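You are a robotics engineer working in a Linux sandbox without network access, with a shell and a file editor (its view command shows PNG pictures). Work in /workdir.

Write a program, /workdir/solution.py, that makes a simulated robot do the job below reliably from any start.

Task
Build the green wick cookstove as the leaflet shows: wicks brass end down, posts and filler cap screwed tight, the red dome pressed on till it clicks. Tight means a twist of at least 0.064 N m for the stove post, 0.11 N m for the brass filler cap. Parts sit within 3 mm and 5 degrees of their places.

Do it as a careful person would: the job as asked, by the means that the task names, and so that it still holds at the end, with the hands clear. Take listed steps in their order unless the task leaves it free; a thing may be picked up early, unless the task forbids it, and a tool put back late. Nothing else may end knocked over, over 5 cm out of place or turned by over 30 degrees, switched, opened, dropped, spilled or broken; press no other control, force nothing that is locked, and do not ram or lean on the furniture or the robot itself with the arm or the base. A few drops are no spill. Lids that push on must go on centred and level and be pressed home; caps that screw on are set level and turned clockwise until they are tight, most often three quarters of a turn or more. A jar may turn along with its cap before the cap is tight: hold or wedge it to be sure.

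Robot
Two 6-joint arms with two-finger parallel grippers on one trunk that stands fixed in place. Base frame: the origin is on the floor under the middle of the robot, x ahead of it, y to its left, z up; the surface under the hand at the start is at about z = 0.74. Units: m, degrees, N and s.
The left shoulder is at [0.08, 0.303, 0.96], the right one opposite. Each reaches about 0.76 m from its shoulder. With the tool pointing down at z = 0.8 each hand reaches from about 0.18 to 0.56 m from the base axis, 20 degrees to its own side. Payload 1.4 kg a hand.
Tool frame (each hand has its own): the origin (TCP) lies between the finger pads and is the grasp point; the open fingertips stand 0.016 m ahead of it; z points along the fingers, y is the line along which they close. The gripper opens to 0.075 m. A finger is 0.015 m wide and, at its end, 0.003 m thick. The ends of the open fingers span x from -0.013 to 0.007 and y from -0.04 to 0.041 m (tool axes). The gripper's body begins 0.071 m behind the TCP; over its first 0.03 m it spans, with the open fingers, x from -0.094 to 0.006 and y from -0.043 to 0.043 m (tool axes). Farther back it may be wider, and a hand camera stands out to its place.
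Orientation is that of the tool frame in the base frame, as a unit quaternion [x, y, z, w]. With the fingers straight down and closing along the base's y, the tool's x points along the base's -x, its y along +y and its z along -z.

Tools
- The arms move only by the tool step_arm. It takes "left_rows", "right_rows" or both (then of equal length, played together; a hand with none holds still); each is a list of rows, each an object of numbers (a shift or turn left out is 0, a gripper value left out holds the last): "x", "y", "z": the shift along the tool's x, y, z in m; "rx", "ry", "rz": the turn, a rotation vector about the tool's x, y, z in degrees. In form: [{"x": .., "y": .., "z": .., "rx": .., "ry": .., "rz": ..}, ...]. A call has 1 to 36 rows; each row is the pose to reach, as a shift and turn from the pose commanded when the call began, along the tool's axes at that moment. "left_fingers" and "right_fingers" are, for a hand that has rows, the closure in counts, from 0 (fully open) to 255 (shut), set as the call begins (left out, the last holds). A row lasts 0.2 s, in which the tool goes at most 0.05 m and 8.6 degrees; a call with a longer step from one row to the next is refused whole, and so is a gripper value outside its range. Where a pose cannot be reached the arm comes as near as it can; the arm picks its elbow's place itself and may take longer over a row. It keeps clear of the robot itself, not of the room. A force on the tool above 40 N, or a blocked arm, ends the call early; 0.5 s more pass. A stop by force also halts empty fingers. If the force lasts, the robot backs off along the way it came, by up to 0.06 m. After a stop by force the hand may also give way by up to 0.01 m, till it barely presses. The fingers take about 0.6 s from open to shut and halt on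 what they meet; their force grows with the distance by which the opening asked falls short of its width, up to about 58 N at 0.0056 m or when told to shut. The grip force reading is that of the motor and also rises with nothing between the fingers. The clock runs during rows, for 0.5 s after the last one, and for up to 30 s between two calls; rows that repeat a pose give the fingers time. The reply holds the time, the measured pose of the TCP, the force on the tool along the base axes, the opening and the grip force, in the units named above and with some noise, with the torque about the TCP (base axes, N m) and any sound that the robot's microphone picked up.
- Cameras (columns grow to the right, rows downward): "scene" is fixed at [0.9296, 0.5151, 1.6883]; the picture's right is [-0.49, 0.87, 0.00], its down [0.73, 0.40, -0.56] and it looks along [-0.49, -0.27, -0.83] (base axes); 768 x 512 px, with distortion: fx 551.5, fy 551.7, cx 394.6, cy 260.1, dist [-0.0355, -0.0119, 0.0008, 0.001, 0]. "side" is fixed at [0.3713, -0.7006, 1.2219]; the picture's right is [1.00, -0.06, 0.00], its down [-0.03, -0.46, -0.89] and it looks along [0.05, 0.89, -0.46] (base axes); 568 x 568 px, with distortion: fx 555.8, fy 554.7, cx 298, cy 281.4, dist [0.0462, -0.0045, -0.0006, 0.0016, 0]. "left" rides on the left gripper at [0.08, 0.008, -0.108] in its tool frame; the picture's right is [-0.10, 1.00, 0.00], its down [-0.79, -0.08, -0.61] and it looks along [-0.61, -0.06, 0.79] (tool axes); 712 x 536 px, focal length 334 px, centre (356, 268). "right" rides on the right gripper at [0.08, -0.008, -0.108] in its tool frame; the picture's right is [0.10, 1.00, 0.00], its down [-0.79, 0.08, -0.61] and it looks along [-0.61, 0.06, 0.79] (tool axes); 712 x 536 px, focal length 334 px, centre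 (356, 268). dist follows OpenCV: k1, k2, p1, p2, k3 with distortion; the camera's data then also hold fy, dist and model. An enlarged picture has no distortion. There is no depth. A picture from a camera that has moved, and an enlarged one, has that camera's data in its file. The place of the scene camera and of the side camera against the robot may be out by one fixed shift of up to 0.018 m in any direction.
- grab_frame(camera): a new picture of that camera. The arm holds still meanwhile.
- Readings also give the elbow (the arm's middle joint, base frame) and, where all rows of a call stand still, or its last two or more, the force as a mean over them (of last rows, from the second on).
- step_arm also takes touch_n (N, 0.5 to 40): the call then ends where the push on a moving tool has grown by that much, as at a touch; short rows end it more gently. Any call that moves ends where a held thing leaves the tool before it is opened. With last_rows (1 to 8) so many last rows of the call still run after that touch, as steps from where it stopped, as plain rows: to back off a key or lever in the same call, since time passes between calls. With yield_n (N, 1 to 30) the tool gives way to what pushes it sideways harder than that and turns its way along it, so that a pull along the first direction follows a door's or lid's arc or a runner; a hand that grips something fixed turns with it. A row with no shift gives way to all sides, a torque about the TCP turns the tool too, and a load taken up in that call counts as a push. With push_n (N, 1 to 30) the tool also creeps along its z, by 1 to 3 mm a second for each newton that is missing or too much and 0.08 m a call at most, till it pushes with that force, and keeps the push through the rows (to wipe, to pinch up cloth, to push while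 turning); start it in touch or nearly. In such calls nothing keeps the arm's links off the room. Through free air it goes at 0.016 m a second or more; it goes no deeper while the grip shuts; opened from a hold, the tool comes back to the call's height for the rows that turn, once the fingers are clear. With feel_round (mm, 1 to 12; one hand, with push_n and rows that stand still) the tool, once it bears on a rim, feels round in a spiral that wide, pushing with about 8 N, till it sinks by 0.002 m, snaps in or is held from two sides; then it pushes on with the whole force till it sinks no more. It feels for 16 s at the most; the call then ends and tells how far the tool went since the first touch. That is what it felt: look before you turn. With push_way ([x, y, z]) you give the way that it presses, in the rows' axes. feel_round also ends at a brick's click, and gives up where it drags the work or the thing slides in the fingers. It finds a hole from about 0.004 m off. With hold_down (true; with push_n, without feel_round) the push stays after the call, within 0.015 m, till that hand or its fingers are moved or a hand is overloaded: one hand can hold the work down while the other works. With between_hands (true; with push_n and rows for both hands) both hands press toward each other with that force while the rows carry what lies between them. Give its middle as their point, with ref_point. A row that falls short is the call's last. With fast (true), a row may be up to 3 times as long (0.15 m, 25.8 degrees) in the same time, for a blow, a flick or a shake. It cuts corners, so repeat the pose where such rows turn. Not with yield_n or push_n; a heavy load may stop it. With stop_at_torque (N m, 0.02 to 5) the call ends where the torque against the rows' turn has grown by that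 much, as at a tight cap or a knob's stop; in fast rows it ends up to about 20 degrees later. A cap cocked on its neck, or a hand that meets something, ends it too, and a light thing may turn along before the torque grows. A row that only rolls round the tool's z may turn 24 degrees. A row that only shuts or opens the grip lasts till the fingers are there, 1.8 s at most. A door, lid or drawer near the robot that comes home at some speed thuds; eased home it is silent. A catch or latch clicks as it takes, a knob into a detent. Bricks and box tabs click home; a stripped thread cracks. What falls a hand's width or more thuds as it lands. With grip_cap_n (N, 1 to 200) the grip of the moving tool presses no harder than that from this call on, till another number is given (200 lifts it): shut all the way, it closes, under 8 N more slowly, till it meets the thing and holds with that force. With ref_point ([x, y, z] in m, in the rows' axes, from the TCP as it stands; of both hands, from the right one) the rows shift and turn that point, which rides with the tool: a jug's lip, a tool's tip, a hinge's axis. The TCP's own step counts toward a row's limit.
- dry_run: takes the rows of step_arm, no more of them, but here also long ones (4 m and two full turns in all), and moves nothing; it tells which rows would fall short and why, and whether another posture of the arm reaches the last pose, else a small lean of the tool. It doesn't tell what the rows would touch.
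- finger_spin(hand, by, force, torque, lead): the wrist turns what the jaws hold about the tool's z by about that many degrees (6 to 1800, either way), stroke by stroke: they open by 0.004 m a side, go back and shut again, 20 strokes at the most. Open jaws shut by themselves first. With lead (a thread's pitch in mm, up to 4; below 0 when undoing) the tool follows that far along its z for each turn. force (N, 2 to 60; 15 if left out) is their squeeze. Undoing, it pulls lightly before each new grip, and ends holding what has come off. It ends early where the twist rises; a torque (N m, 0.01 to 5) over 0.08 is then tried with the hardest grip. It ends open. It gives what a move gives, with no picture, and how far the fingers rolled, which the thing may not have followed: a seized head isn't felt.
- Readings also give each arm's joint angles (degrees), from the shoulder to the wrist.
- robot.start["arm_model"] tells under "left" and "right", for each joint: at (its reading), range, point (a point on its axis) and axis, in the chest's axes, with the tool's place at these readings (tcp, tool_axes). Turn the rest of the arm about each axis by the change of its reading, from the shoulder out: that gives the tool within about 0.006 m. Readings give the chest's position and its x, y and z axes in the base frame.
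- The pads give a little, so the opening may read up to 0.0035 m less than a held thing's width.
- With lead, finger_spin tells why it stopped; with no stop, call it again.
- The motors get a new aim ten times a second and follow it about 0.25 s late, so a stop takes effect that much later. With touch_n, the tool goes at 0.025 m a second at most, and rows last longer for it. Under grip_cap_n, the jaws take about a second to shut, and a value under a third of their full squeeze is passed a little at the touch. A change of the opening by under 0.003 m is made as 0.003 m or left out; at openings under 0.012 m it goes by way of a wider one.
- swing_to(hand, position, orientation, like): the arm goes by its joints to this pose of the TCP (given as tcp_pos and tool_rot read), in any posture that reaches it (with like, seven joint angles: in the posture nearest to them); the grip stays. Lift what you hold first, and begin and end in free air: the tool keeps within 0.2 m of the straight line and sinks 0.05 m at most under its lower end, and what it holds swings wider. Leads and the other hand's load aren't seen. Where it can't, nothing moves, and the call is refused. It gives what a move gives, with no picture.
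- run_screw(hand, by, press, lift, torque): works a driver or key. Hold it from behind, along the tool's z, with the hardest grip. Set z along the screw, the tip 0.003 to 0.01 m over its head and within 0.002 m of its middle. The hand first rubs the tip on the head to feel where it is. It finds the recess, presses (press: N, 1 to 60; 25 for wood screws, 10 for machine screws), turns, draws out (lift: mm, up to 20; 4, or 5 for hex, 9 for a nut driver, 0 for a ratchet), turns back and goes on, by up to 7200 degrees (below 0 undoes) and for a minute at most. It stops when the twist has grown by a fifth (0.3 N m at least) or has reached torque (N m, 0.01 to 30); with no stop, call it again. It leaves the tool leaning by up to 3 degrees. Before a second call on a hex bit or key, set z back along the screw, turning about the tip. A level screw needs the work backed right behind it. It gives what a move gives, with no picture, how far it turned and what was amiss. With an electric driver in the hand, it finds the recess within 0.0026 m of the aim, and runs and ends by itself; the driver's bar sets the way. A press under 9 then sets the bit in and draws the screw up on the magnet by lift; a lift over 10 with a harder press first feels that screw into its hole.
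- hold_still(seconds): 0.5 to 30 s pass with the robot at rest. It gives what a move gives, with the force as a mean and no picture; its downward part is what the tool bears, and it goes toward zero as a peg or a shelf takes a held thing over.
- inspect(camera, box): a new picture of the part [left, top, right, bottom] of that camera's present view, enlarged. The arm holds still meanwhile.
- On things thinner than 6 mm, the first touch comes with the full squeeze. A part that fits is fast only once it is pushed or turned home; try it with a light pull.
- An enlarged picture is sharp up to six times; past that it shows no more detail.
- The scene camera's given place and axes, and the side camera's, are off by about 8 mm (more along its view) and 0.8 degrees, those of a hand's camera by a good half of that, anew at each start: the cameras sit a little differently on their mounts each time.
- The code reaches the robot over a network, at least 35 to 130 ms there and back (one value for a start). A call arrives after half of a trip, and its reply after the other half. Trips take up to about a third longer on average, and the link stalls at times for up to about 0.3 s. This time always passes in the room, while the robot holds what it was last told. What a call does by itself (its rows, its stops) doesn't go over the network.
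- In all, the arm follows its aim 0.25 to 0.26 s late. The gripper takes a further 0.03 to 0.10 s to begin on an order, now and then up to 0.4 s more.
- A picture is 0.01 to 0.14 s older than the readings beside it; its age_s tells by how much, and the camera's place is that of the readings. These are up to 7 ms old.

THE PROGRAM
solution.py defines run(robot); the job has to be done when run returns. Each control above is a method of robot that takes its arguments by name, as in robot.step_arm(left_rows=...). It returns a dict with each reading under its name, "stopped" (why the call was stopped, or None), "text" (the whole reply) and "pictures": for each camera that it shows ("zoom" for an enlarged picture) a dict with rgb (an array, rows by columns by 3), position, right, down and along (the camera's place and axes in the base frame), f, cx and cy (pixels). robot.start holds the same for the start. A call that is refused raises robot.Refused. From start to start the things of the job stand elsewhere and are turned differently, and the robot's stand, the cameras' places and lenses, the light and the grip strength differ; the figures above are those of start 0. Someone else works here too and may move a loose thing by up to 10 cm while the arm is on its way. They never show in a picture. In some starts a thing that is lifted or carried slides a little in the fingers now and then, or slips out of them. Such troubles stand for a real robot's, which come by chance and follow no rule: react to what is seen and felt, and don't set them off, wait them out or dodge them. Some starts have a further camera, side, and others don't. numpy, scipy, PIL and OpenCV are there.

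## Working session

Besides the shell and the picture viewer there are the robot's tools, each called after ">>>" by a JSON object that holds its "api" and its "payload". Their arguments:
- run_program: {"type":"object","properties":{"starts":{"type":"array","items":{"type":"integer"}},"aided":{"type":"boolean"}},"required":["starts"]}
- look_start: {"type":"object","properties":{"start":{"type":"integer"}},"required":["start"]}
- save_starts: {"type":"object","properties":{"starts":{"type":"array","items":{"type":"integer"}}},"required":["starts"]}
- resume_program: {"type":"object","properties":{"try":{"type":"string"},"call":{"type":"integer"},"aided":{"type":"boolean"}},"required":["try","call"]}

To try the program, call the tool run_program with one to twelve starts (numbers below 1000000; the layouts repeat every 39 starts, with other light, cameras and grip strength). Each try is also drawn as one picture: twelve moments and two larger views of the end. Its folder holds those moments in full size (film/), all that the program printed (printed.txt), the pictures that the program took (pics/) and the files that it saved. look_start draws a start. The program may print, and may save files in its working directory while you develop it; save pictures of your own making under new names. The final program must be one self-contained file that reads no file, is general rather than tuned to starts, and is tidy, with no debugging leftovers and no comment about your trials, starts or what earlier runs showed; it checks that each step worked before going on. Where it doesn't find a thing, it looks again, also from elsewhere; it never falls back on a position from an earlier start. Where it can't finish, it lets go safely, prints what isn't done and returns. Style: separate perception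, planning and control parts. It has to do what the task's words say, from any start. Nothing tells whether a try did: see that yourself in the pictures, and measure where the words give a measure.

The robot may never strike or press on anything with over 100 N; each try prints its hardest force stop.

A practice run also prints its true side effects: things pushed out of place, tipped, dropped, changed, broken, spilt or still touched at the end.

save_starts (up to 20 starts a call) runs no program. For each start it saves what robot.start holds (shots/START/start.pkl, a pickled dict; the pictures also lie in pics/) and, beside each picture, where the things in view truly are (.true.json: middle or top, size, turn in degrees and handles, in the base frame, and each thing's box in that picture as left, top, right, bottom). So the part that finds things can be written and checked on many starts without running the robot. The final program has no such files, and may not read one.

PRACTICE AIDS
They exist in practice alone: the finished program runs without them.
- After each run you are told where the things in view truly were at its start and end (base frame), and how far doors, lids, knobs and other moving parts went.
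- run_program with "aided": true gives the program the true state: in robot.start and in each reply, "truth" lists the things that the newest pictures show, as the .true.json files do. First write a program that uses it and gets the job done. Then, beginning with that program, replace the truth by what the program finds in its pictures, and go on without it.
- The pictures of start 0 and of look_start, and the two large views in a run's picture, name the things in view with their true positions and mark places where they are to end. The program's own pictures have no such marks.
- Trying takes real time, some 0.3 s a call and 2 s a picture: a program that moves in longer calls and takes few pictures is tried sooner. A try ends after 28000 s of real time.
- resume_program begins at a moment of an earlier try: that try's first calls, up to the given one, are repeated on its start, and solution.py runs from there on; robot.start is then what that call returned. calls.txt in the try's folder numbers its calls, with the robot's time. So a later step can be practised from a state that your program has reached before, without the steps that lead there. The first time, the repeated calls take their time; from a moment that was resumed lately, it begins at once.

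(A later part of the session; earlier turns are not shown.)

```bash
cd /workdir && cat src/planning.py src/staging.py
```

```text
from routes import *
from copy import copy


class Grip:
    """How a part is taken (mm, N). Each spot is a point of the part that comes to lie at the pad's point, and the fingers'
    heading there. The part looks the same after any of the turns."""

    def __init__(self, spots, thickness, opening, force, pad=(0, 0, 0), turns=range(0, 360, 10)):
        self.spots, self.force, self.turns = spots, force, turns
        self.thickness, self.opening, self.pad = thickness * MM, opening * MM, np.array(pad) * MM

    def holds(self, lean):
        """The tool's poses in the part's axes."""
        return [pose(np.array(point) * MM - axes @ self.pad, axes) for *point, heading in self.spots for axes in [tool_axes(heading, lean)]]


TIP, PAD, EDGE, CORNER = (1.5, 0, 10), (0, 0, 6), (5, 0, 6), (5, 0, 14)
GRIPS = {DOME: Grip([(0, 0, 11.5, 0)], 21, 34, 58, TIP),
         CAP: Grip([(0, 0, 11.5, 0)], 28.2, 36, 30, TIP),
         WICK: Grip([(0, 0, 62, 0)], 7.8, 20, 15, PAD),
         INNER: Grip([(0, 0, 57, 0)], 57.4, 70, 20, PAD),
         SPREADER: Grip([(0, 0, 21.5, 0)], 13.8, 28, 25, TIP),
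         OUTER: Grip([(0, side * 46, 75, 0) for side in (1, -1)], 2.5, 14, 58, EDGE),
         POST: Grip([(0, 0, height, 0) for height in (100, 125)], 14, 26, 50),
         SHIELD: Grip([(0, side * 59.2, 90, 0) for side in (1, -1)], 2.5, 14, 58, EDGE),
         RING: Grip([(*polar(54, FINS[0]), 15, FINS[0] + way) for way in (0, 180)], 4.6, 22, 58, TIP, (0, 120, 240))}
# The ring's grip from outside, which leaves its other fins free for the other hand.
PASSING_GRIP = Grip(GRIPS[RING].spots[1:], 4.6, 22, 58, TIP, GRIPS[RING].turns)
# How far from its foot (mm) a fallen part may be taken.
SCOOPS = {DOME: (11,), CAP: (9, 3), WICK: (62, 52, 42, 22), POST: (125, 100, 70, 40)}
# The spots by which heavy or far things are towed over the table.
HITCHES = {TANK: [Grip([(*at, 60.8, heading) for heading in range(0, 360, 15)], thickness, thickness + 14, 58, CORNER)
                  for at, thickness in [(NECK, 20.4), (PEG, 11.7)] + [(stud, 4.9) for stud in STUDS]],
           RING: [Grip([(*polar(94, fin), 15, fin + way)], 4.6, 26, 58, CORNER) for fin in FINS for way in (0, 156, 168, 180, 192, 204)]}


def scoops(model, ways, leans):
    """Holds on a lying part with the fingertips just clear of what it lies on. They lean toward its top (way 0) or foot (180)."""
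    rest = tipped(model, np.zeros(3), 0)
    for height, way, lean in itertools.product(SCOOPS[model], ways, leans):
        t = pose(apply(rest, height * MM * UP), tool_axes(way, lean)) @ pose(-MM * np.array(TIP))
        tips = finger_balls(0)[finger_balls(0)[:, 2] > 0.015, :3]
        yield inv(rest) @ raised(t, max(0.0, 1.3 * MM - apply(t, tips)[:, 2].min()))


class Seat:
    """A place for a part's foot, on a thing or on the table. Counted from there (mm), the part comes to rest at the height rest,
    meets the seat's mouth at the height depth and is free to go sideways at the height rise. It has that much play."""

    def __init__(self, parent, local, rest=0.0, depth=0.0, rise=30.0, play=2.0):
        self.parent, self.local = parent, local
        self.rest, self.depth, self.rise, self.play = np.array([rest, depth, rise, play]) * MM

    @property
    def pose(self):
        return self.local if self.parent is None else self.parent.pose @ self.local

    def shifted(self, by):
        """The same seat that far aside (mm)."""
        other = copy(self)
        other.local = self.local @ pose(np.r_[by, 0] * MM)
        return other

    def turn(self, t):
        """How far a part at pose t is turned against the seat."""
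        return bearing((inv(self.pose) @ t)[:3, 0])

    def miss(self, t):
        """How far a part at pose t is off the axis and above the seat (m), and how much it tilts (degrees)."""
        d = inv(self.pose) @ t
        return np.hypot(*d[:2, 3]), d[2, 3], np.degrees(np.arccos(min(1.0, d[2, 2])))

    def takes(self, part, within=2.7 * MM):
        """Whether the part stands in the seat, or on its thread. Any place on the table will do."""
        aside, height, tilt = self.miss(part.pose)
        highest = self.rest + 2.5 * MM if part.model in THREADS else 2.2 * MM
        return self.parent is None or aside < within and -2.2 * MM < height < highest and tilt < 4


# For each part in the leaflet's order: its places on the tank, their height, and rest, depth, rise and play of its seats.
ASSEMBLY = {DOME: ([PEG], 55.3, (3.0, 9, 26, 0.3)),
            CAP: ([NECK], 55.5, (4.0, 11.7, 30, 0.3)),
            WICK: (TUBES, 55, (0, 46, 66, 0.3)),
            INNER: ([(0, 0)], 95, (0, 30, 48, 1.5)),
            SPREADER: ([(0, 0)], 152, (0, 8, 26, 1.5)),
            OUTER: ([(0, 0)], 95, (0, 30, 98, 1.5)),
            POST: (STUDS, 55.3, (2.6, 11.7, 31, 0.3)),
            SHIELD: ([(0, 0)], 95, (0, 6, 128, 1.0)),
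            RING: ([(0, 0)], 197.3, (0, 14, 32, 1.0))}
# For the parts that are screwed on: the twist that counts as tight (N m) and about how far they turn till then (degrees).
THREADS = {CAP: (0.11, 750), POST: (0.064, 1100)}


def seats_on(tank, model):
    places, height, measures = ASSEMBLY[model]
    return [Seat(tank, pose(np.r_[at, height] * MM), *measures) for at in places]


class Reach:
    """Judges where one arm can hold things, among what stands in the room. Costs are infinite for what cannot be done."""
    BEST_LEAN = 17

    def __init__(self, tool, room):
        self.tool, self.kin, self.room = tool, tool.kin, room

    def strain(self, t, rise):
        """The cost of the arm's posture at t and that much above it."""
        mover = Mover(self.tool, 0)
        slack = min(mover.stretch(t), mover.stretch(raised(t, rise)))
        if slack < 0.003:
            return np.inf
        q = self.kin.inverse(t)[0]
        return (0.012 / slack) ** 2 / 4 + (q[5] / 55) ** 2 + (q[4] / 40) ** 2

    def crowding(self, t, rise, opening):
        """The cost of what stands near the hand at t and on its way up from there, and of what blocks its camera's view."""
        mover = Mover(self.tool, opening)
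        if mover.clearance(self.room, t) < 0.5 * MM:
            return np.inf
        least = min(mover.clearance(self.room, raised(t, h)) for h in np.arange(0.005, rise + 0.02, 0.02))
        sightline = np.c_[np.linspace(apply(t, CAMERA) + 0.015 * UP, t[:3, 3], 12)[:-3], np.zeros(9)]
        return np.inf if least < 1.5 * MM else (4 * MM / least) ** 2 + 1.5 * (self.room.clearance(sightline) < 0.004)

    def best(self, poses, rise, opening):
        """The least cost among the poses, and that pose."""
        best = np.inf, None
        for strain, t in sorted(((self.strain(t, rise), t) for t in poses), key=lambda option: option[0]):
            if strain >= best[0]:
                break
            best = min(best, (strain + self.crowding(t, rise, opening), t), key=lambda option: option[0])
        return best

    def at(self, part, hold, grip, rise):
        """The least cost of having that hold on a part at that pose, and the tool's pose."""
        return self.best([turned(part, turn) @ hold for turn in grip.turns], rise, grip.opening)

    def carry(self, grip, stations):
        """The cheapest hold that serves at all stations (a part's pose and the rise from it): the cost and the tool's poses."""
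        best = np.inf, None
        for lean in sorted(range(0, 80, 4), key=lambda lean: abs(lean - self.BEST_LEAN)):
            for hold in grip.holds(lean):
                cost, poses = ((lean - self.BEST_LEAN) / 18) ** 2, []
                for part, rise in stations:
                    more, t = self.at(part, hold, grip, rise) if cost < best[0] else (np.inf, None)
                    cost, poses = cost + more, poses + [t]
                best = min(best, (cost, poses), key=lambda option: option[0])
        return best

    def meeting(self, other, model, held, seat):
        """Where this arm best passes a part, on which it has that hold, to the other arm, which is to bring it to the seat:
        the part's pose there and the other arm's hold, or None."""
        grip, options = GRIPS[model], []
        holds = [(cost + lean / 40, turned(np.eye(4), turn) @ hold) for lean in (20, 28, 36, 46, 56) for hold in grip.holds(lean)
                 for cost in [other.at(seat.pose, hold, grip, seat.rise)[0]] if cost < np.inf for turn in grip.turns]
        for x, y, z, turn in itertools.product((0.36, 0.42, 0.48), (-0.12, -0.04, 0.04), (0.12, 0.19, 0.26), range(0, 360, 20)):
            place = pose([x, y, TABLE + z], rot_z(turn))
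            cost = self.strain(place @ held, 0.05) + 3 * z - 3 * x
            if cost < 1 and self.room.clearance(carry_balls(place, skin(model))) > 0.025:
                options += [(cost + more + other.strain(place @ hold, 0.07), place, hold) for more, hold in holds]
        for cost, place, hold in sorted(options, key=lambda option: option[0]):
            mine, its = place @ held, place @ hold
            if cost < np.inf and self.crowding(mine, 0.05, grip.opening) + other.crowding(its, 0.07, 0.05) < 0.3:
                beside = Room([arm_bulks(self.kin, mine, grip.opening)])
                if min(Mover(other.tool, 0.05).clearance(beside, raised(its, height)) for height in (0, 0.07)) > 0.005:
                    return place, hold
        return None

    def grasps(self, part, grip):
        """The holds that can be had on a thing as it stands, each with its cost."""
        options = [(((lean - self.BEST_LEAN) / 18) ** 2 + self.strain(part @ hold, 0.03), hold)
                   for lean in range(11, 72, 4) for hold in grip.holds(lean)]
        return [(cost, hold) for strain, hold in options if strain < np.inf
                for cost in [strain + self.crowding(part @ hold, 0.03, grip.opening) / 4] if cost < np.inf]

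    def stroke(self, part, hold, opening, gap, most=120):
        """The widest turn about a standing part's axis that keeps that gap to all else: the turns at its start and its clockwise end."""
        mover = Mover(self.tool, opening)
        turns = np.arange(-120, 121, 5) + wrap(bearing(part[:3, 3] - self.kin.base) + 90 - bearing((part @ hold)[:3, 1]))
        free = [self.strain(t, 0.005) < 5 and mover.clearance(self.room, raised(t, 0.004)) > gap and mover.clearance(self.room, t) > 0
                for turn in turns for t in [turned(part, turn) @ hold]]
        runs = [list(run) for ok, run in itertools.groupby(range(len(turns)), free.__getitem__) if ok]
        run = turns[max(runs, key=len)] if runs else turns[:1]
        spare = max(0, run[-1] - run[0] - most) / 2
        return run[-1] - spare, run[0] + spare

    def twist(self, part, grip):
        """The best hold for screwing a standing part: its cost, the hold, and the turns at the start and the end of a stroke."""
        options = [(1.5 * lean + end - start + risk + 1e3 * (start - end < 25), hold, start, end) for lean in range(14, 56, 5)
                   for hold in grip.holds(lean) for gap, risk in ((5.5 * MM, 0), (3.5 * MM, 70))
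                   for start, end in [self.stroke(part, hold, grip.opening, gap)]]
        return min(options, key=lambda option: option[0])
from planning import *

SHOULDERS = np.array([Kinematics(side).base[:2] for side in ('left', 'right')])


def lean_for(points, height, spare=0.015):
    """How far each of the two hands must lean to get over these points (x, y) at that height above the table, with stretch to spare."""
    kin, leans = Kinematics('left'), np.arange(0, 73, 4)
    out, _, down = np.array([tool_axes(0, lean) @ [kin.CRANK, 0, kin.WRIST + kin.HAND] for lean in leans]).T
    span = kin.UPPER + np.hypot(kin.FORE, kin.FORE_SIDE) - spare
    reach = kin.SHOULDER + out + np.sqrt(span ** 2 - (TABLE + height - down - kin.base[2]) ** 2)
    distance = np.linalg.norm(np.reshape(points, (-1, 2)) - SHOULDERS[:, None], axis=2)
    return np.interp(distance, reach, leans) + 300 * np.maximum(distance - reach[-1], 0)


def awkwardness(lean):
    return (np.maximum(lean - Reach.BEST_LEAN, 0) / 18) ** 2


def grip_height(model):
    return GRIPS[model].spots[0][2] * MM


def floor_balls(points, radius):
    return np.c_[points, np.full(len(points), TABLE + MM), np.full(len(points), radius)]


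def spoke(at, turns):
    """The point at (mm) of a thing, counted from its middle, when the thing has these turns."""
    return polar(np.hypot(*at) * MM, bearing(at) + turns).T


def swing_in(model, grip):
    """How a thing moves, in its own axes, when the fingers shut on it. Askew on a fin of the ring, they turn it their way."""
    x, y, _, heading = grip.spots[0]
    about = pose([x * MM, y * MM, 0])
    return turned(about, wrap(2 * (heading - bearing((x, y)))) / 2 * (model is RING)) @ inv(about)


class Tow:
    """A pull on a standing thing: the grip, the poses of the thing as first held and the small parts that it would run over."""

    def __init__(self, grip, poses, swept):
        self.grip, self.poses, self.swept = grip, poses, swept
        self.side = self.hold = None


class Layout:
    """Plans how to bring things to where the arms reach them well, on the stretch of table on which they were found."""
    SMALL = (DOME, CAP, SPREADER)
    DRAG_RADIUS = 0.075
    WAYS, LENGTHS = np.arange(0, 360, 10), np.arange(0, 0.301, 0.01)

    def __init__(self, things):
        self.things = things
        points = np.concatenate([outline(thing)[:, :2] for thing in things])
        self.edges = ConvexHull(np.r_[points, np.c_[np.full(len(points), points[:, 0].min()), points[:, 1]]]).equations
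        self.grid = np.array(list(itertools.product(*(np.arange(low, high, 0.02) for low, high in zip(points.min(axis=0), points.max(axis=0))))))

    def inset(self, points):
        """How far the points lie inside the known table."""
        return -(points @ self.edges[:, :2].T + self.edges[:, 2]).max(axis=1)

    def bulks(self, apart):
        return np.concatenate([TRUNK] + [bulks_at(o.model, o.pose) for o in self.things if not any(map(o.rides_on, apart))])

    def tank_effort(self, middles, turns):
        """How awkward the whole job is with the tank at these places."""
        total = 3 * (np.maximum(0.11 - self.inset(middles), 0) / 0.05) ** 2 + (np.maximum(0.42 - middles[:, 0], 0) / 0.02) ** 2
        total += (np.maximum(0.02 - self.inset(middles + spoke(PEG, turns)), 0) / 0.01) ** 2
        for model, (places, height, (_, _, rise, _)) in ASSEMBLY.items():
            part = next(o for o in self.things if o.model is model)
            taking = awkwardness(lean_for(part.pose[:2, 3], grip_height(model) + 0.05)) * (model not in self.SMALL)
            for at in places:
                points, level = middles + spoke(at, turns), height * MM + grip_height(model)
                behind = 0
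                if model in (DOME, CAP):
                    rays = points - SHOULDERS[:, None]
                    behind = 40 * ramp(np.sum(rays * (points - middles), axis=2) / np.linalg.norm(rays, axis=2), 0.035, 0.09)
                putting = awkwardness(lean_for(points, level + rise * MM) + behind * (model is DOME) / 4)
                cost = np.minimum(np.maximum(taking, putting), putting + (5 if model is RING else 2)).min(axis=0)
                if model is RING:
                    cost += cost ** 2 / 3
                if model in THREADS:
                    cost += awkwardness(lean_for(points, level, 0.04) + behind).min(axis=0)
                total += cost / np.sqrt(len(places))
        return total

    def ring_effort(self, middles, turns):
        return 3 * awkwardness(lean_for(middles, grip_height(RING), 0.05)).min(axis=0) + (np.maximum(0.1 - self.inset(middles), 0) / 0.02) ** 2

    def trails(self, start, at):
        """The middles and turns that a thing takes as its point at is pulled each way over each length. It follows like a trailer."""
        radius, turn = np.hypot(*at) * MM, bearing(start[:3, 0])
        skew = wrap(bearing(at) + turn - self.WAYS)[:, None]
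        fading = np.exp(-self.LENGTHS * radius / (radius ** 2 + self.DRAG_RADIUS ** 2))
        turns = (turn - skew + 2 * np.degrees(np.arctan(np.tan(np.radians(skew) / 2) * fading))).ravel()
        pulled = (polar(1, self.WAYS).T[:, None] * self.LENGTHS[:, None]).reshape(-1, 2)
        return start[:2, 3] + spoke(at, turn) + pulled - spoke(at, turns), turns, np.repeat(np.abs(skew) < 125, len(self.LENGTHS))

    def offers(self, thing, grip, effort):
        """The tows by one grip that leave the thing better placed, each with its cost."""
        swing = swing_in(thing.model, grip)
        middles, turns, steady = self.trails(thing.pose @ swing, grip.spots[0][:2])
        now = thing.pose[None, :2, 3], np.array([bearing(thing.pose[:3, 0])])
        shape = len(self.WAYS), len(self.LENGTHS)
        ever = lambda flags: np.logical_or.accumulate(flags.reshape(shape), axis=1).ravel()
        small = [o for o in self.things if o.model in self.SMALL and o.parent is None]
        bulks, radius = self.bulks([thing] + small), thing.model.bulks[0, 5] + 0.015 * (thing.model is RING)

        def gap(middles, turns):
            knob = gaps(bulks, floor_balls(middles + spoke(KNOB, turns), 0.014) + [0, 0, 0.07, 0]) if thing.model is TANK else 1.0
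            return np.minimum(gaps(bulks, floor_balls(middles, radius)), knob)

        least = np.minimum(0.012, gap(*now) - 0.002 + 0.15 * np.tile(self.LENGTHS, shape[0]))
        allowed = steady & ~ever(gap(middles, turns) < least) & (self.inset(middles) > 0.06)
        swept = {o: ever(gaps(bulks_at(o.model, o.pose), floor_balls(middles, radius)) < 0.02) for o in small}
        cost = effort(middles, turns) - effort(*now) + 0.3 * sum(swept.values()) + 0.002 * np.abs(wrap(turns - now[1]))
        poses = lambda k: [pose([*middles[i], TABLE], rot_z(turns[i])) @ inv(swing) for i in range(k - k % shape[1], k + 1)]
        for k in np.flatnonzero(allowed & (cost < -0.6)):
            yield cost[k], lambda k=k: Tow(grip, poses(k), [o for o in small if swept[o][k]])

    def tow(self, thing, reaches):
        """The tow that helps most, with the arm's side and its hold, or None. Reaches tells each side's reach without some things."""
        effort = self.tank_effort if thing.model is TANK else self.ring_effort
        small = [o for o in self.things if o.model in self.SMALL]
        options = []
        for grip in HITCHES[thing.model]:
            holds = [(cost, side, hold) for side, reach in reaches(small).items() for cost, hold in reach.grasps(thing.pose, grip)]
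            holds.sort(key=lambda option: option[0])
            options += [(cost + 0.2 * holds[0][0], make, holds) for cost, make in self.offers(thing, grip, effort) if holds]
        for _, make, holds in sorted(options, key=lambda option: option[0])[:400]:
            tow = make()
            around = reaches([thing] + tow.swept)
            rated = ((cost + around[side].strain(tow.poses[-1] @ hold, 0.03), side, hold) for cost, side, hold in holds)
            for cost, side, hold in sorted(rated, key=lambda option: option[0])[:6]:
                costs = (around[side].strain(t @ hold, 0) + around[side].crowding(t @ hold, 0.03, tow.grip.opening)
                         for t in tow.poses[::-4] + tow.poses)
                if cost < holds[0][0] + 3 and np.inf not in costs:
                    tow.side, tow.hold = side, hold
                    return tow
        return None

    def spots(self, part, goal, rise, trail=()):
        """Free places on the table for a part, off the tank's trail, best first for bringing it there and later on to the goal."""
        model, grid = part.model, self.grid
        level = grip_height(model)
        radius = max(model.radius, part.fallen * model.height / 2)
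        gap = gaps(np.concatenate([self.bulks([part])] + [bulks_at(TANK, t) for t in trail]), floor_balls(grid, radius))
        here, there = (awkwardness(lean_for(points, level + 0.04)) for points in (part.pose[:2, 3], grid))
        last = awkwardness(lean_for(goal[:2, 3], goal[2, 3] - TABLE + level + rise))
        cost = np.maximum(here, there).min(axis=0) + np.maximum(there, last).min(axis=0) + (0.025 / np.maximum(gap, MM)) ** 2
        cost += np.linalg.norm(grid - part.pose[:2, 3], axis=1) + 30 * np.maximum(0.36 - grid[:, 0], 0)
        free = np.flatnonzero((gap > 0.02) & (self.inset(grid) > radius + 0.005))
        return [Seat(None, pose([*grid[k], TABLE])) for k in free[np.argsort(cost[free])][:24:3]]


class Righting:
    """Plans how a fallen part is stood up: a long one in one of the seats, a squat one by letting it tip onto its foot.
    A move consists of its cost, the arm's side, the tool's pose for gripping, and a seat or else the tool's pose for letting go."""
    HEADINGS = range(0, 360, 15)

    def __init__(self, part, seats, spots, reaches):
        self.model, self.grip, self.reaches = part.model, GRIPS[part.model], reaches
        self.inverted, self.spots = part.pose[2, 2] < -0.9, [spot.pose[:3, 3] for spot in spots]
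        self.starts = [turned(part.pose, turn) for turn in self.HEADINGS] if self.inverted else [rolled(part.pose)]
        ends = (self.end(side, hold, seats) for side in reaches for hold in scoops(self.model, [0], range(-60, -9, 5)))
        self.ends = [end for end in ends if end[0] < np.inf]

    def best(self, side, hold, places):
        return self.reaches[side].best([place @ hold for place in places], 0.03, self.grip.opening)

    def end(self, side, hold, seats):
        """The cheapest way to stand the part up with that hold: the cost, the side, the hold and the goal."""
        if self.model in Layout.SMALL:
            places = lambda tilt: [tipped(self.model, spot + 0.002 * UP, way, tilt) for spot in self.spots[:5] for way in self.HEADINGS]
            options = [(cost + tilt / 15, t) for tilt in (10, 20, 30) for cost, t in [self.best(side, hold, places(tilt))]]
        else:
            options = [(self.reaches[side].at(seat.pose, hold, self.grip, seat.rise)[0], seat) for seat in seats]
        cost, goal = min(options, key=lambda option: option[0])
        return cost, side, hold, goal

    def direct(self, places):
        """The cheapest move that stands the part up when it lies at one of these places."""
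        moves = ((cost + more, side, t, goal) for cost, side, hold, goal in self.ends for more, t in [self.best(side, hold, places)])
        return min(moves, key=lambda move: move[0], default=(np.inf,))

    def relays(self):
        """The moves that lay the part down on its side where it can be stood up from."""
        takes = sorted(((*self.best(side, hold, self.starts), side, hold) for side in self.reaches
                        for hold in scoops(self.model, [0, 180], range(-30, 61, 6))), key=lambda take: take[0])
        for spot, heading in itertools.product(self.spots, self.HEADINGS[::2]):
            onward, bed = self.direct([tipped(self.model, spot, heading)])[0], tipped(self.model, spot, heading, 90 + 12 * self.inverted)
            for cost, t, side, hold in takes[:10] if onward < np.inf else ():
                yield onward + cost + self.best(side, hold, [bed])[0], side, t, bed @ hold

    def move(self):
        """The next move. Its cost is infinite if there is none."""
        direct = self.direct(self.starts)
        return direct if direct[0] < 8 else min([direct, *self.relays()], key=lambda move: move[0])
```

```bash
cd /workdir && cat src/fitter.py
```

```text
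from work import *


class Unseen(Trouble):
    """A thing does not show where it should be."""

    def __init__(self, thing):
        super().__init__(f'the {thing.model.name} is not where it should be')
        self.thing = thing


class Fitter:
    """Picks parts up, brings them to their seats and fastens them."""
    TRIES = 6
    AIMS = [(0, 0)] * 2 + [polar(0.8, way) for way in (0, 120, 240)] + [polar(1.4, way) for way in (60, 180, 300)]

    def __init__(self, cell):
        self.cell, self.eyes, self.belief, self.retaken = cell, cell.eyes, cell.belief, set()

    def holder(self, part):
        return next((arm for arm in self.cell.arms if arm.load is part), None)

    def plan(self, part, seat, origin=None):
        """The cost, the arm and the hold that serve best to take a part to the seat, from another seat or from where it stands."""
        origin = origin or Seat(None, part.pose, rise=part.seat.rise / MM if part.seat else 30)
        stations = [(origin.pose, origin.rise), (seat.pose, seat.rise)]
        (cost, poses), arm = min(((self.cell.reach(arm, [part]).carry(GRIPS[part.model], stations), arm) for arm in self.cell.arms),
                                 key=lambda option: option[0][0])
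        return cost, arm, inv(origin.pose) @ poses[0] if cost < np.inf else None

    def plan_pass(self, part, seat):
        """The cost, the arm and the hold that serve to take a part up and pass it to the other arm, which reaches the seat."""
        for lean, arm in itertools.product((44, 36, 52, 60, 28), self.cell.arms):
            mine, its = self.cell.reach(arm, [part]), self.cell.reach(self.cell.partner(arm), [part])
            hold = PASSING_GRIP.holds(lean)[0]
            cost, t = mine.at(part.pose, hold, PASSING_GRIP, 0.03)
            if cost < np.inf and mine.meeting(its, part.model, hold, seat):
                return cost, arm, inv(part.pose) @ t
        return np.inf, None, None

    def close_in(self, arm, part, grip, hold):
        """Brings the open fingers round the part, which is measured on the way."""
        base, expected, target = part.parent if isinstance(part.parent, Thing) else part, part.pose, part.pose @ hold
        above = 0.025 if part.model is TANK else outline(part)[:, 2].max() - target[2, 3] + 0.019
        things = [part] if base is part else [base, part]
        hover = lambda height: arm.mover().column(part.pose @ hold, (part.pose @ hold)[2, 3] + height)
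        out, down = -target[2, 0], -target[2, 2]
        back = np.clip(((target[2, 3] - expected[2, 3] + above + 0.035) * out - 0.055) / down, 0, 0.1)
        lookouts = [raised(target, above + 0.035) @ pose(-share * back * np.array([-down, 0, out])) for share in (1, 0.5)]
        self.cell.travel(arm, lookouts + [hover(above + 0.035)], max(grip.opening, 0.05))
        self.eyes.doubt(base)
        fits = self.eyes.look([arm], things, widely=[base])
        seen, spotted = fits[part].good, not fits[base].good and self.cell.spot(part)
        if not (fits[base].good or spotted or seen and fits[base].count < 40):
            raise Unseen(base)
        if np.linalg.norm((part.pose - expected)[:3, 3]) > 0.015:
            raise Trouble(f'the {part.model.name} has moved')
        aim = hover(above)
        if not fits[base].good or np.linalg.norm((aim - arm.pose)[:2, 3]) > 0.04:
            self.cell.travel(arm, [hover(above + 0.01), hover(above + 0.03)], grip.opening)
        arm.creep(arm.pose, aim, 0.012, opening=grip.opening, rest=1)
        fit = self.eyes.look([arm], [part], widely=[part])[part]
        if not fit.good and (fit.count > 25 if seen else not spotted):
            raise Unseen(base if seen else part)
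        target = raised(part.pose @ hold, -1.5 * MM * part.fallen)
        for goal in (hover(above - 0.003), blend(hover(above), target, 0.5), target):
            arm.creep(aim, goal, 0.008)
            aim = goal
            if arm.pose[2, 3] > goal[2, 3] + 0.006:
                raise Trouble(f'the fingers do not get round the {part.model.name}')
        arm.settle(target, within=0.8 * MM, tries=4)
        debug('arm', 'at grip', arm, target)

    def seize(self, arm, part, grip, hold):
        self.close_in(arm, part, grip, hold)
        if not arm.shut(grip):
            raise Trouble(f'the fingers missed the {part.model.name}')
        if arm.width < grip.thickness - 0.0026 and part not in self.retaken:
            self.retaken.add(part)
            raise Trouble(f'the {part.model.name} lies at the edge of the pads')
        debug('arm', 'gripped', arm, part.pose @ hold)
        part.seat = part.seat or Seat(None, standing(part.pose))
        self.belief.attach(part, arm.tool)
        arm.load = part

    def take(self, arm, part, hold):
        """Grips the part, lifts it clear and measures how it sits in the fingers."""
        self.seize(arm, part, GRIPS[part.model], hold)
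        arm.lift(part.seat.rise, 0.008)
        self.eyes.doubt(part)
        self.eyes.look([arm], [part], widely=[part])
        debug('held', offset(inv(hold), part.local) * U)

    def pick(self, part, seat):
        """Takes the part out of where it stands, in a way that suits the seat. Returns the arm."""
        cost, arm, hold = self.plan(part, seat)
        if cost == np.inf and part.model is RING:
            cost, arm, hold = self.plan_pass(part, seat)
        if cost == np.inf:
            raise Trouble(f'no arm can take the {part.model.name} to its place')
        debug('PLAN', part.model.name, arm.side, round(cost, 2), round(np.degrees(np.arccos(-hold[2, 2]))), round(bearing((part.pose @ hold)[:3, 1]) - 90))
        self.take(arm, part, hold)
        return arm

    def hand_over(self, giver, seat):
        """Passes the load to the other hand, in a hold that suits the seat. Returns that arm."""
        part, taker = giver.load, self.cell.partner(giver)
        meeting = self.cell.reach(giver, [part]).meeting(self.cell.reach(taker, [part]), part.model, inv(part.local), seat)
        if meeting is None:
            raise Trouble(f'the {part.model.name} cannot be passed to the other hand')
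        debug('HANDOVER', meeting[0][:3, 3], round(bearing(meeting[0][:3, 0])), round(np.degrees(np.arccos(-meeting[1][2, 2]))))
        self.cell.park(taker)
        self.cell.travel(giver, [meeting[0] @ inv(part.local)])
        self.seize(taker, part, GRIPS[part.model], meeting[1])
        self.withdraw(giver, part)
        self.cell.park(giver)
        self.eyes.doubt(part)
        self.eyes.look([taker], [part], widely=[part])
        return taker

    def tow(self, thing, tow):
        """Pulls a standing thing over the table, lets go of it and finds it anew."""
        arm = self.cell.arm(tow.side)
        self.cell.park(self.cell.partner(arm))
        self.seize(arm, thing, tow.grip, tow.hold)
        path = [thing.pose @ inv(tow.poses[0]) @ t @ tow.hold for t in tow.poses]
        drag = unit(path[-1][:3, 3] - arm.pose[:3, 3]) * (3.5 if thing.model is TANK else 1.0)
        try:
            arm.follow([arm.loaded(t, t[:3, 3], drag) for t in path], pace=0.01, swing=4)
            debug('arm', 'towed', arm, path[-1])
            arm.go(arm.pose, rest=1)
        finally:
            self.belief.reset(thing, standing(thing.pose @ swing_in(thing.model, tow.grip)), None, STANDING)
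            arm.open(tow.grip.opening)
        arm.lift(0.05)
        self.cell.find_again(thing)
        debug('TOWED', offset(tow.poses[-1], thing.pose) * U, thing.pose[:2, 3], round(bearing(thing.pose[:3, 0])))

    def over(self, arm, seat, turn, height):
        """The tool's pose that has its load that high over the seat."""
        return raised(turned(seat.pose, turn) @ inv(arm.load.local), height)

    def sight(self, arm, part, seat, near, carried=None):
        """Measures the part, what its seat is on and the parts next to it. Returns those that should show and do not."""
        mouth, shell = apply(seat.pose, seat.depth * UP), skin(part.model)[:, :3]
        foot = mouth + shell[shell[:, 2] == 0] + 0.01 * UP
        beside = {SPREADER: INNER, RING: POST}.get(part.model)
        base = [] if seat.parent is None else [seat.parent]
        things = base + [part] + [o for o in self.cell.things(beside) if o.parent is seat.parent]
        points = np.concatenate([outline(part), cube(mouth, 0.04)] + [outline(o) for o in base if not near])
        fits = self.eyes.look(self.cell.onlookers(arm, part, foot, part.model is POST), things, points, [part] + base, carried)
        seat_shows = near or any(fits[thing].good for thing in things if thing is not part)
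        return base * (not seat_shows) + [part] * (not fits[part].good)

    def survey_seat(self, arm, seat):
        """Measures the load and the seat afresh."""
        expected = seat.pose
        self.eyes.doubt(arm.load, seat.parent, arm.tool)
        unseen = self.sight(arm, arm.load, seat, near=False, carried=arm.load)
        if unseen:
            raise Unseen(unseen[0])
        if np.linalg.norm((seat.pose - expected)[:3, 3]) > 0.015:
            raise Trouble(f'the {seat.parent.model.name} has moved')

    def delivery(self, arm, seat):
        """The tool's best pose for having its load in the seat, or None."""
        part = arm.load
        cost, t = self.cell.reach(arm, [part]).at(seat.pose, inv(part.local), GRIPS[part.model], seat.rise)
        return t if cost < np.inf else None

    def line_up(self, arm, seat):
        """Brings the load high over the seat. Returns its turn against the seat."""
        t = self.delivery(arm, seat)
        if t is None:
            raise Trouble(f'the {arm.load.model.name} cannot be put down as it is held')
        turn = seat.turn(t @ arm.load.local)
        self.cell.travel(arm, [arm.mover().column(t, t[2, 3] + max(seat.rise, 0.06) + 0.001)])
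        self.survey_seat(arm, seat)
        return turn

    def lower(self, arm, seat, turn, drop, wiggle=0.0):
        """Lowers the load by drop and steers it toward the seat's axis, twisting it to and fro by wiggle."""
        height = seat.miss(arm.load.pose)[1]
        turns = [turn + wiggle, turn - wiggle, turn] if wiggle else [turn]
        arm.descend(drop, *(self.over(arm, seat, t, height) for t in turns), pace=0.004 if height < seat.depth + 0.008 else 0.012)
        debug('rel', 'drop %.1f' % (drop * 1e3), arm, seat)

    def approach(self, arm, seat, turn, usual):
        """Brings the load down to just over the seat's mouth. Returns the upward force that the arm reads when it meets nothing,
        or None if it met something on the way. That force is expected to stay under the usual one."""
        near, forces = seat.depth + 0.007, []
        for height in np.r_[np.arange(near + 0.014, seat.miss(arm.load.pose)[1] - 0.004, 0.03)[::-1], near + 0.005, near]:
            self.lower(arm, seat, turn, max(MM, seat.miss(arm.load.pose)[1] - height))
            forces.append(arm.force[2])
            if forces[-1] > min(forces[0], usual) + 4:
                return None
        self.eyes.doubt(arm.load, share=1 / 3)
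        if arm.load in self.sight(arm, arm.load, seat, near=True):
            raise Unseen(arm.load)
        return max(forces[-2:])

    def sink(self, arm, seat, turn, free):
        """Feels the load into the seat, in small steps at its mouth. Tells whether it seems to have come to rest there."""
        part, stalls, waits = arm.load, 0, 0
        for _ in range(30):
            aside, height, _ = seat.miss(part.pose)
            push = arm.force[2] - free
            if height < seat.rest + (2.2 if push > 2.5 else -2.0) * MM:
                return True
            if push > 2.5:
                stalls += 1
                if stalls > (5 if height < seat.depth - 2.5 * MM else 2):
                    break
                if stalls % 3 == 1:
                    self.eyes.doubt(part, arm.tool, share=0.4)
                    self.sight(arm, part, seat, near=True)
                    if seat.miss(part.pose)[1] < seat.rest + 2.2 * MM:
                        return True
                self.lower(arm, seat, turn, (0.4 if push < 4.5 else 0) * MM, min(12.0, np.degrees(2 * MM / part.model.radius)))
            elif height < seat.depth - 2.5 * MM:
                self.lower(arm, seat, turn, np.clip(height - seat.rest + MM, 1.5 * MM, 0.016))
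            else:
                astray = aside > seat.play + 0.6 * MM and 0 < height - seat.depth < 3 * MM and waits < 2
                waits += astray
                self.lower(arm, seat, turn, (0.5 if astray else 2.4) * MM)
        return part.model in THREADS and seat.miss(part.pose)[1] < seat.depth - 2.5 * MM

    def on_thread(self, arm, seat):
        """Whether a new look shows the load on its thread, where it stands safely without the hand."""
        self.eyes.doubt(arm.load, seat.parent, arm.tool, share=0.5)
        unseen = self.sight(arm, arm.load, seat, near=False)
        debug('rel', 'on thread?', arm, seat)
        return not unseen and seat.takes(arm.load, 4.5 * MM)

    def hop(self, arm, seat, turn, touched):
        """Lifts the load clear of the seat's mouth. If it may have caught its thread, it is first turned back as far as reach allows."""
        part, clear = arm.load, seat.depth + 0.004
        if touched and part.model in THREADS:
            back = next((by for by in (30, 20, 10) if arm.mover().stretch(self.over(arm, seat, turn + by, clear + 0.006)) > 0.004), 0)
            self.lower(arm, seat, turn + back, 0)
            arm.lift(max(0.004, clear - seat.miss(part.pose)[1]), 0.005)
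            self.lower(arm, seat, turn, 0)
        arm.lift(max(0.01, seat.depth + 0.032 - seat.miss(part.pose)[1]), 0.005)
        if seat.miss(part.pose)[1] < clear:
            raise Trouble(f'the {part.model.name} cannot be lifted off its place')

    def insert(self, arm, seat, turn):
        """Brings the load from over the seat to rest in it. If it is caught at the mouth, comes down anew, a little aside."""
        part = arm.load
        for tries, aim in enumerate(map(seat.shifted, self.AIMS)):
            free = self.approach(arm, aim, turn, 1.5 + tries)
            if free is not None and self.sink(arm, aim, turn, free) and (part.model not in THREADS or self.on_thread(arm, seat)):
                return
            debug('HOP', part.model.name, free)
            self.hop(arm, seat, turn, free is not None)
            self.survey_seat(arm, seat)
        raise Trouble(f'the {part.model.name} does not go into its place')

    def press(self, arm, seat, turn):
        """Pushes the load straight down, ever harder, till it clicks."""
        t, foot, clicked = self.over(arm, seat, turn, 0), seat.pose[:3, 3], False
        for force in (9, 15, 21, 27, 33):
            if not clicked:
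                arm.follow([arm.loaded(t, foot, -force * UP)], pace=0.004, rest=2)
                debug('rel', 'f%d' % force, arm, seat)
                clicked = any(sound in arm.text for sound in ('snap', 'click'))
        arm.go(t, pace=0.006)
        if not clicked:
            raise Trouble(f'the {arm.load.model.name} does not click')

    def withdraw(self, arm, part):
        """Opens the fingers and takes them off the part."""
        arm.open(GRIPS[part.model].opening)
        height = part.pose[2, 3] + part.model.height + 0.035
        arm.lift(height - arm.pose[2, 3], 0.012)
        poses = arm.mover().way_out(self.cell.room(arm=arm), arm.pose, height)
        if len(poses) > 1:
            arm.go(*poses, pace=0.008)

    def check(self, arm, part, seat):
        """Makes sure that the part, which the hand has left, stands in the seat."""
        self.eyes.doubt(seat.parent, share=0.5)
        if part in self.sight(arm, part, seat, near=True) and not self.cell.spot(part):
            raise Unseen(part)
        debug('SEATED', part.model.name, True, np.array(seat.miss(part.pose)) * [1e3, 1e3, 1])
        if not seat.takes(part):
            raise Trouble(f'the {part.model.name} does not sit right')

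    def expect(self, part, seat, turn, height, doubt=1.0):
        """Takes the part to stand in the seat, at that turn and height."""
        play = seat.play / MM
        self.belief.reset(part, raised(turned(seat.local, turn), height), seat.parent, doubt ** 2 * spread([play, play, 1], [1, 1, 1]))
        part.seat = seat

    def place(self, arm, seat):
        """Puts the load into the seat and lets go of it."""
        part = arm.load
        turn = self.line_up(arm, seat)
        self.insert(arm, seat, turn)
        snaps = part.model is DOME and seat.parent is self.cell.tank
        if snaps:
            self.press(arm, seat, turn)
        self.expect(part, seat, seat.turn(part.pose), 0 if snaps else seat.rest)
        self.withdraw(arm, part)
        self.check(arm, part, seat)

    def set_down(self, arm, t):
        """Lets go of the load on the table, with the tool at about that pose, and sees how the part comes to rest."""
        part = arm.load
        t = raised(t, TABLE + MM - apply(t @ part.local, skin(part.model)[:, :3])[:, 2].min())
        self.cell.travel(arm, [arm.mover().column(t, t[2, 3] + 0.04)])
        arm.creep(arm.pose, t, 0.008)
        arm.settle(t, within=MM, tries=3)
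        arm.open(GRIPS[part.model].opening)
        arm.lift(0.06)
        self.cell.find_again(part)

    def stand_up(self, part, seat):
        """Stands a fallen part up on the table, in its block or in the seat. It may have to be laid down elsewhere first."""
        for _ in range(4):
            spots = self.cell.layout.spots(part, seat.pose, seat.rise)
            cost, *move = Righting(part, [seat, part.home], spots, self.cell.reaches([part])).move()
            if cost == np.inf:
                break
            side, taken, goal = move
            arm = self.cell.arm(side)
            debug('RIGHTING', part.model.name, side, round(cost, 1), taken[:3, 3], 'lean', round(np.degrees(np.arcsin(-taken[2, 0]))), 'seat' if isinstance(goal, Seat) else (goal[:3, 3], round(np.degrees(np.arcsin(-goal[2, 0])))))
            self.cell.park(self.cell.partner(arm))
            self.take(arm, part, inv(part.pose) @ taken)
            if not isinstance(goal, Seat):
                self.set_down(arm, goal)
            elif self.delivery(arm, goal) is not None:
                self.place(arm, goal)
            if not part.fallen:
                return
        raise Trouble(f'the {part.model.name} has fallen over and cannot be stood up')

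    def locate(self, thing, seats):
        """Finds a thing that is not where it was taken to be: in one of those seats, or else on the table."""
        last = thing.pose
        for seat in seats:
            if np.linalg.norm((seat.pose - last)[:2, 3]) < 0.1:
                self.expect(thing, seat, seat.turn(last), seat.rest, 2.0)
                if self.cell.spot(thing):
                    return
        self.belief.reset(thing, standing(last), None, STANDING)
        self.cell.find_again(thing)

    def recover(self, part, trouble, seats):
        """Brings the hands and the belief into a state from which the part can be tried again."""
        debug('TROUBLE', trouble)
        lost = trouble.thing if isinstance(trouble, Unseen) else None
        for arm in self.cell.nearest_first(part.pose[:3, 3]):
            if arm.load is part and not (arm.holds() and (lost is not part or arm.grip.thickness > 0.004 or self.cell.spot(part))):
                arm.let_go()
                lost = part
            if arm.load is None and arm.grip is not None:
                arm.open(arm.grip.opening)
            if arm.watching is None:
                arm.lift(0.05)
        if lost is part and not self.holder(part):
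            self.locate(part, [seat for seat in dict.fromkeys([part.seat, *seats]) if seat and seat.parent])
        elif lost not in (None, part):
            self.cell.find_again(lost)

    def persist(self, part, action, seats=()):
        """Does something with the part, which is meant for those seats, and tries again after a trouble."""
        for left in reversed(range(self.TRIES)):
            try:
                return action()
            except Trouble as trouble:
                self.recover(part, trouble, seats)
                if not left:
                    raise

    def bring(self, part, seat):
        """Sees to it that the part stands in the seat. If the hold on it turns out not to serve, the part is taken anew."""
        if part.fallen:
            self.stand_up(part, seat)
        arm = self.holder(part)
        if arm is None and part.seat is seat and seat.takes(part):
            return
        arm = arm or self.pick(part, seat)
        if self.delivery(arm, seat) is None:
            if part.model is RING:
                arm = self.hand_over(arm, seat)
            else:
                self.place(arm, part.seat)
                arm = self.pick(part, seat)
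        self.place(arm, seat)

    def move(self, part, seat):
        self.persist(part, lambda: self.bring(part, seat), [seat])

    def stroke(self, arm, part, at, start, end, harder):
        """Takes a new grip and turns the part clockwise. Returns the turn that it got to and the twist that it felt there."""
        arm.settle(at(start), within=MM, tries=2)
        if not arm.shut(GRIPS[part.model], harder):
            raise Trouble(f'the fingers missed the {part.model.name}')
        arc = lambda a, b: [arm.loaded(at(turn), part.pose[:3, 3], -1.5 * UP) for turn in np.linspace(a, b, int(abs(a - b) / 10) + 2)]
        arm.follow(arc(start, end), stop_at_torque=THREADS[part.model][0] + 0.04)
        now = start + np.degrees(rotvec(arm.pose[:3, :3] @ at(start)[:3, :3].T)[2])
        debug('arm', 'turned %.0f' % (start - now), arm, at(now))
        twists = [] if arm.stopped else [arm.torque[2]]
        while now > end + 4 and len(twists) < 3:
            arm.follow(arc(now, now - 6)[1:], swing=3.5)
            now, twists = now - 6, twists + [arm.torque[2]]
        debug('twists', np.array(twists))
        return now, np.mean(twists or 0)

    def tighten(self, part, seat):
        """Screws a part that rests on its thread down till it is home and two strokes running find it tight."""
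        grip, (tight, usual) = GRIPS[part.model], THREADS[part.model]
        halfway = lambda turn: raised(turned(seat.pose, turn), seat.rest / 2)
        (_, hold, start, end), arm = min(((self.cell.reach(arm, [part]).twist(halfway(0), grip), arm) for arm in self.cell.arms),
                                         key=lambda option: option[0][0])
        debug('TWIST', part.model.name, arm.side, round(np.degrees(np.arccos(-hold[2, 2]))), round(hold[2, 3], 3), round(start - end), 'risky' * int(_ - 1.5 * np.degrees(np.arccos(-hold[2, 2])) + start - end > 30))
        if start - end < 25:
            raise Trouble(f'no arm can turn the {part.model.name}')
        now, total, running = (start + end) / 2, 0, 0
        at = lambda turn: halfway(turn) @ hold
        self.cell.park(self.cell.partner(arm))
        self.close_in(arm, part, grip, inv(part.pose) @ at(now))
        while running < 2:
            if total > 2 * usual:
                raise Trouble(f'the {part.model.name} does not get tight')
            begin = min(start, now + 50) if running else start
            arm.go(*map(at, np.linspace(now, begin, 12)))
            now, twist = self.stroke(arm, part, at, begin, max(end, begin - 50) if running else end, max(1, total / usual - 0.2))
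            arm.open(grip.opening)
            self.eyes.doubt(seat.parent, share=0.25)
            self.belief.loosen(part, spread([0, 0, 0.5], 0))
            tank = self.eyes.look([arm], [seat.parent, part], widely=[seat.parent])[seat.parent]
            if not tank.good and tank.count > 40:
                raise Unseen(seat.parent)
            total, running = total + max(begin - now, 30), running + 1 if twist > tight + 0.025 else 0
            debug('screwed', round(total), np.array(seat.miss(part.pose)) * [1e3, 1e3, 1])
        arm.go(*map(at, np.linspace(now, (start + end) / 2, 8)))
        self.withdraw(arm, part)
        self.check(arm, part, seat)
        if seat.miss(part.pose)[1] > 2.2 * MM:
            raise Trouble(f'the {part.model.name} is tight but not home')

    def fit(self, part, seat):
        """Puts the part in its seat for good."""
        def attempt():
            self.bring(part, seat)
            if part.model in THREADS:
                self.tighten(part, seat)

        self.persist(part, attempt, [seat])
```

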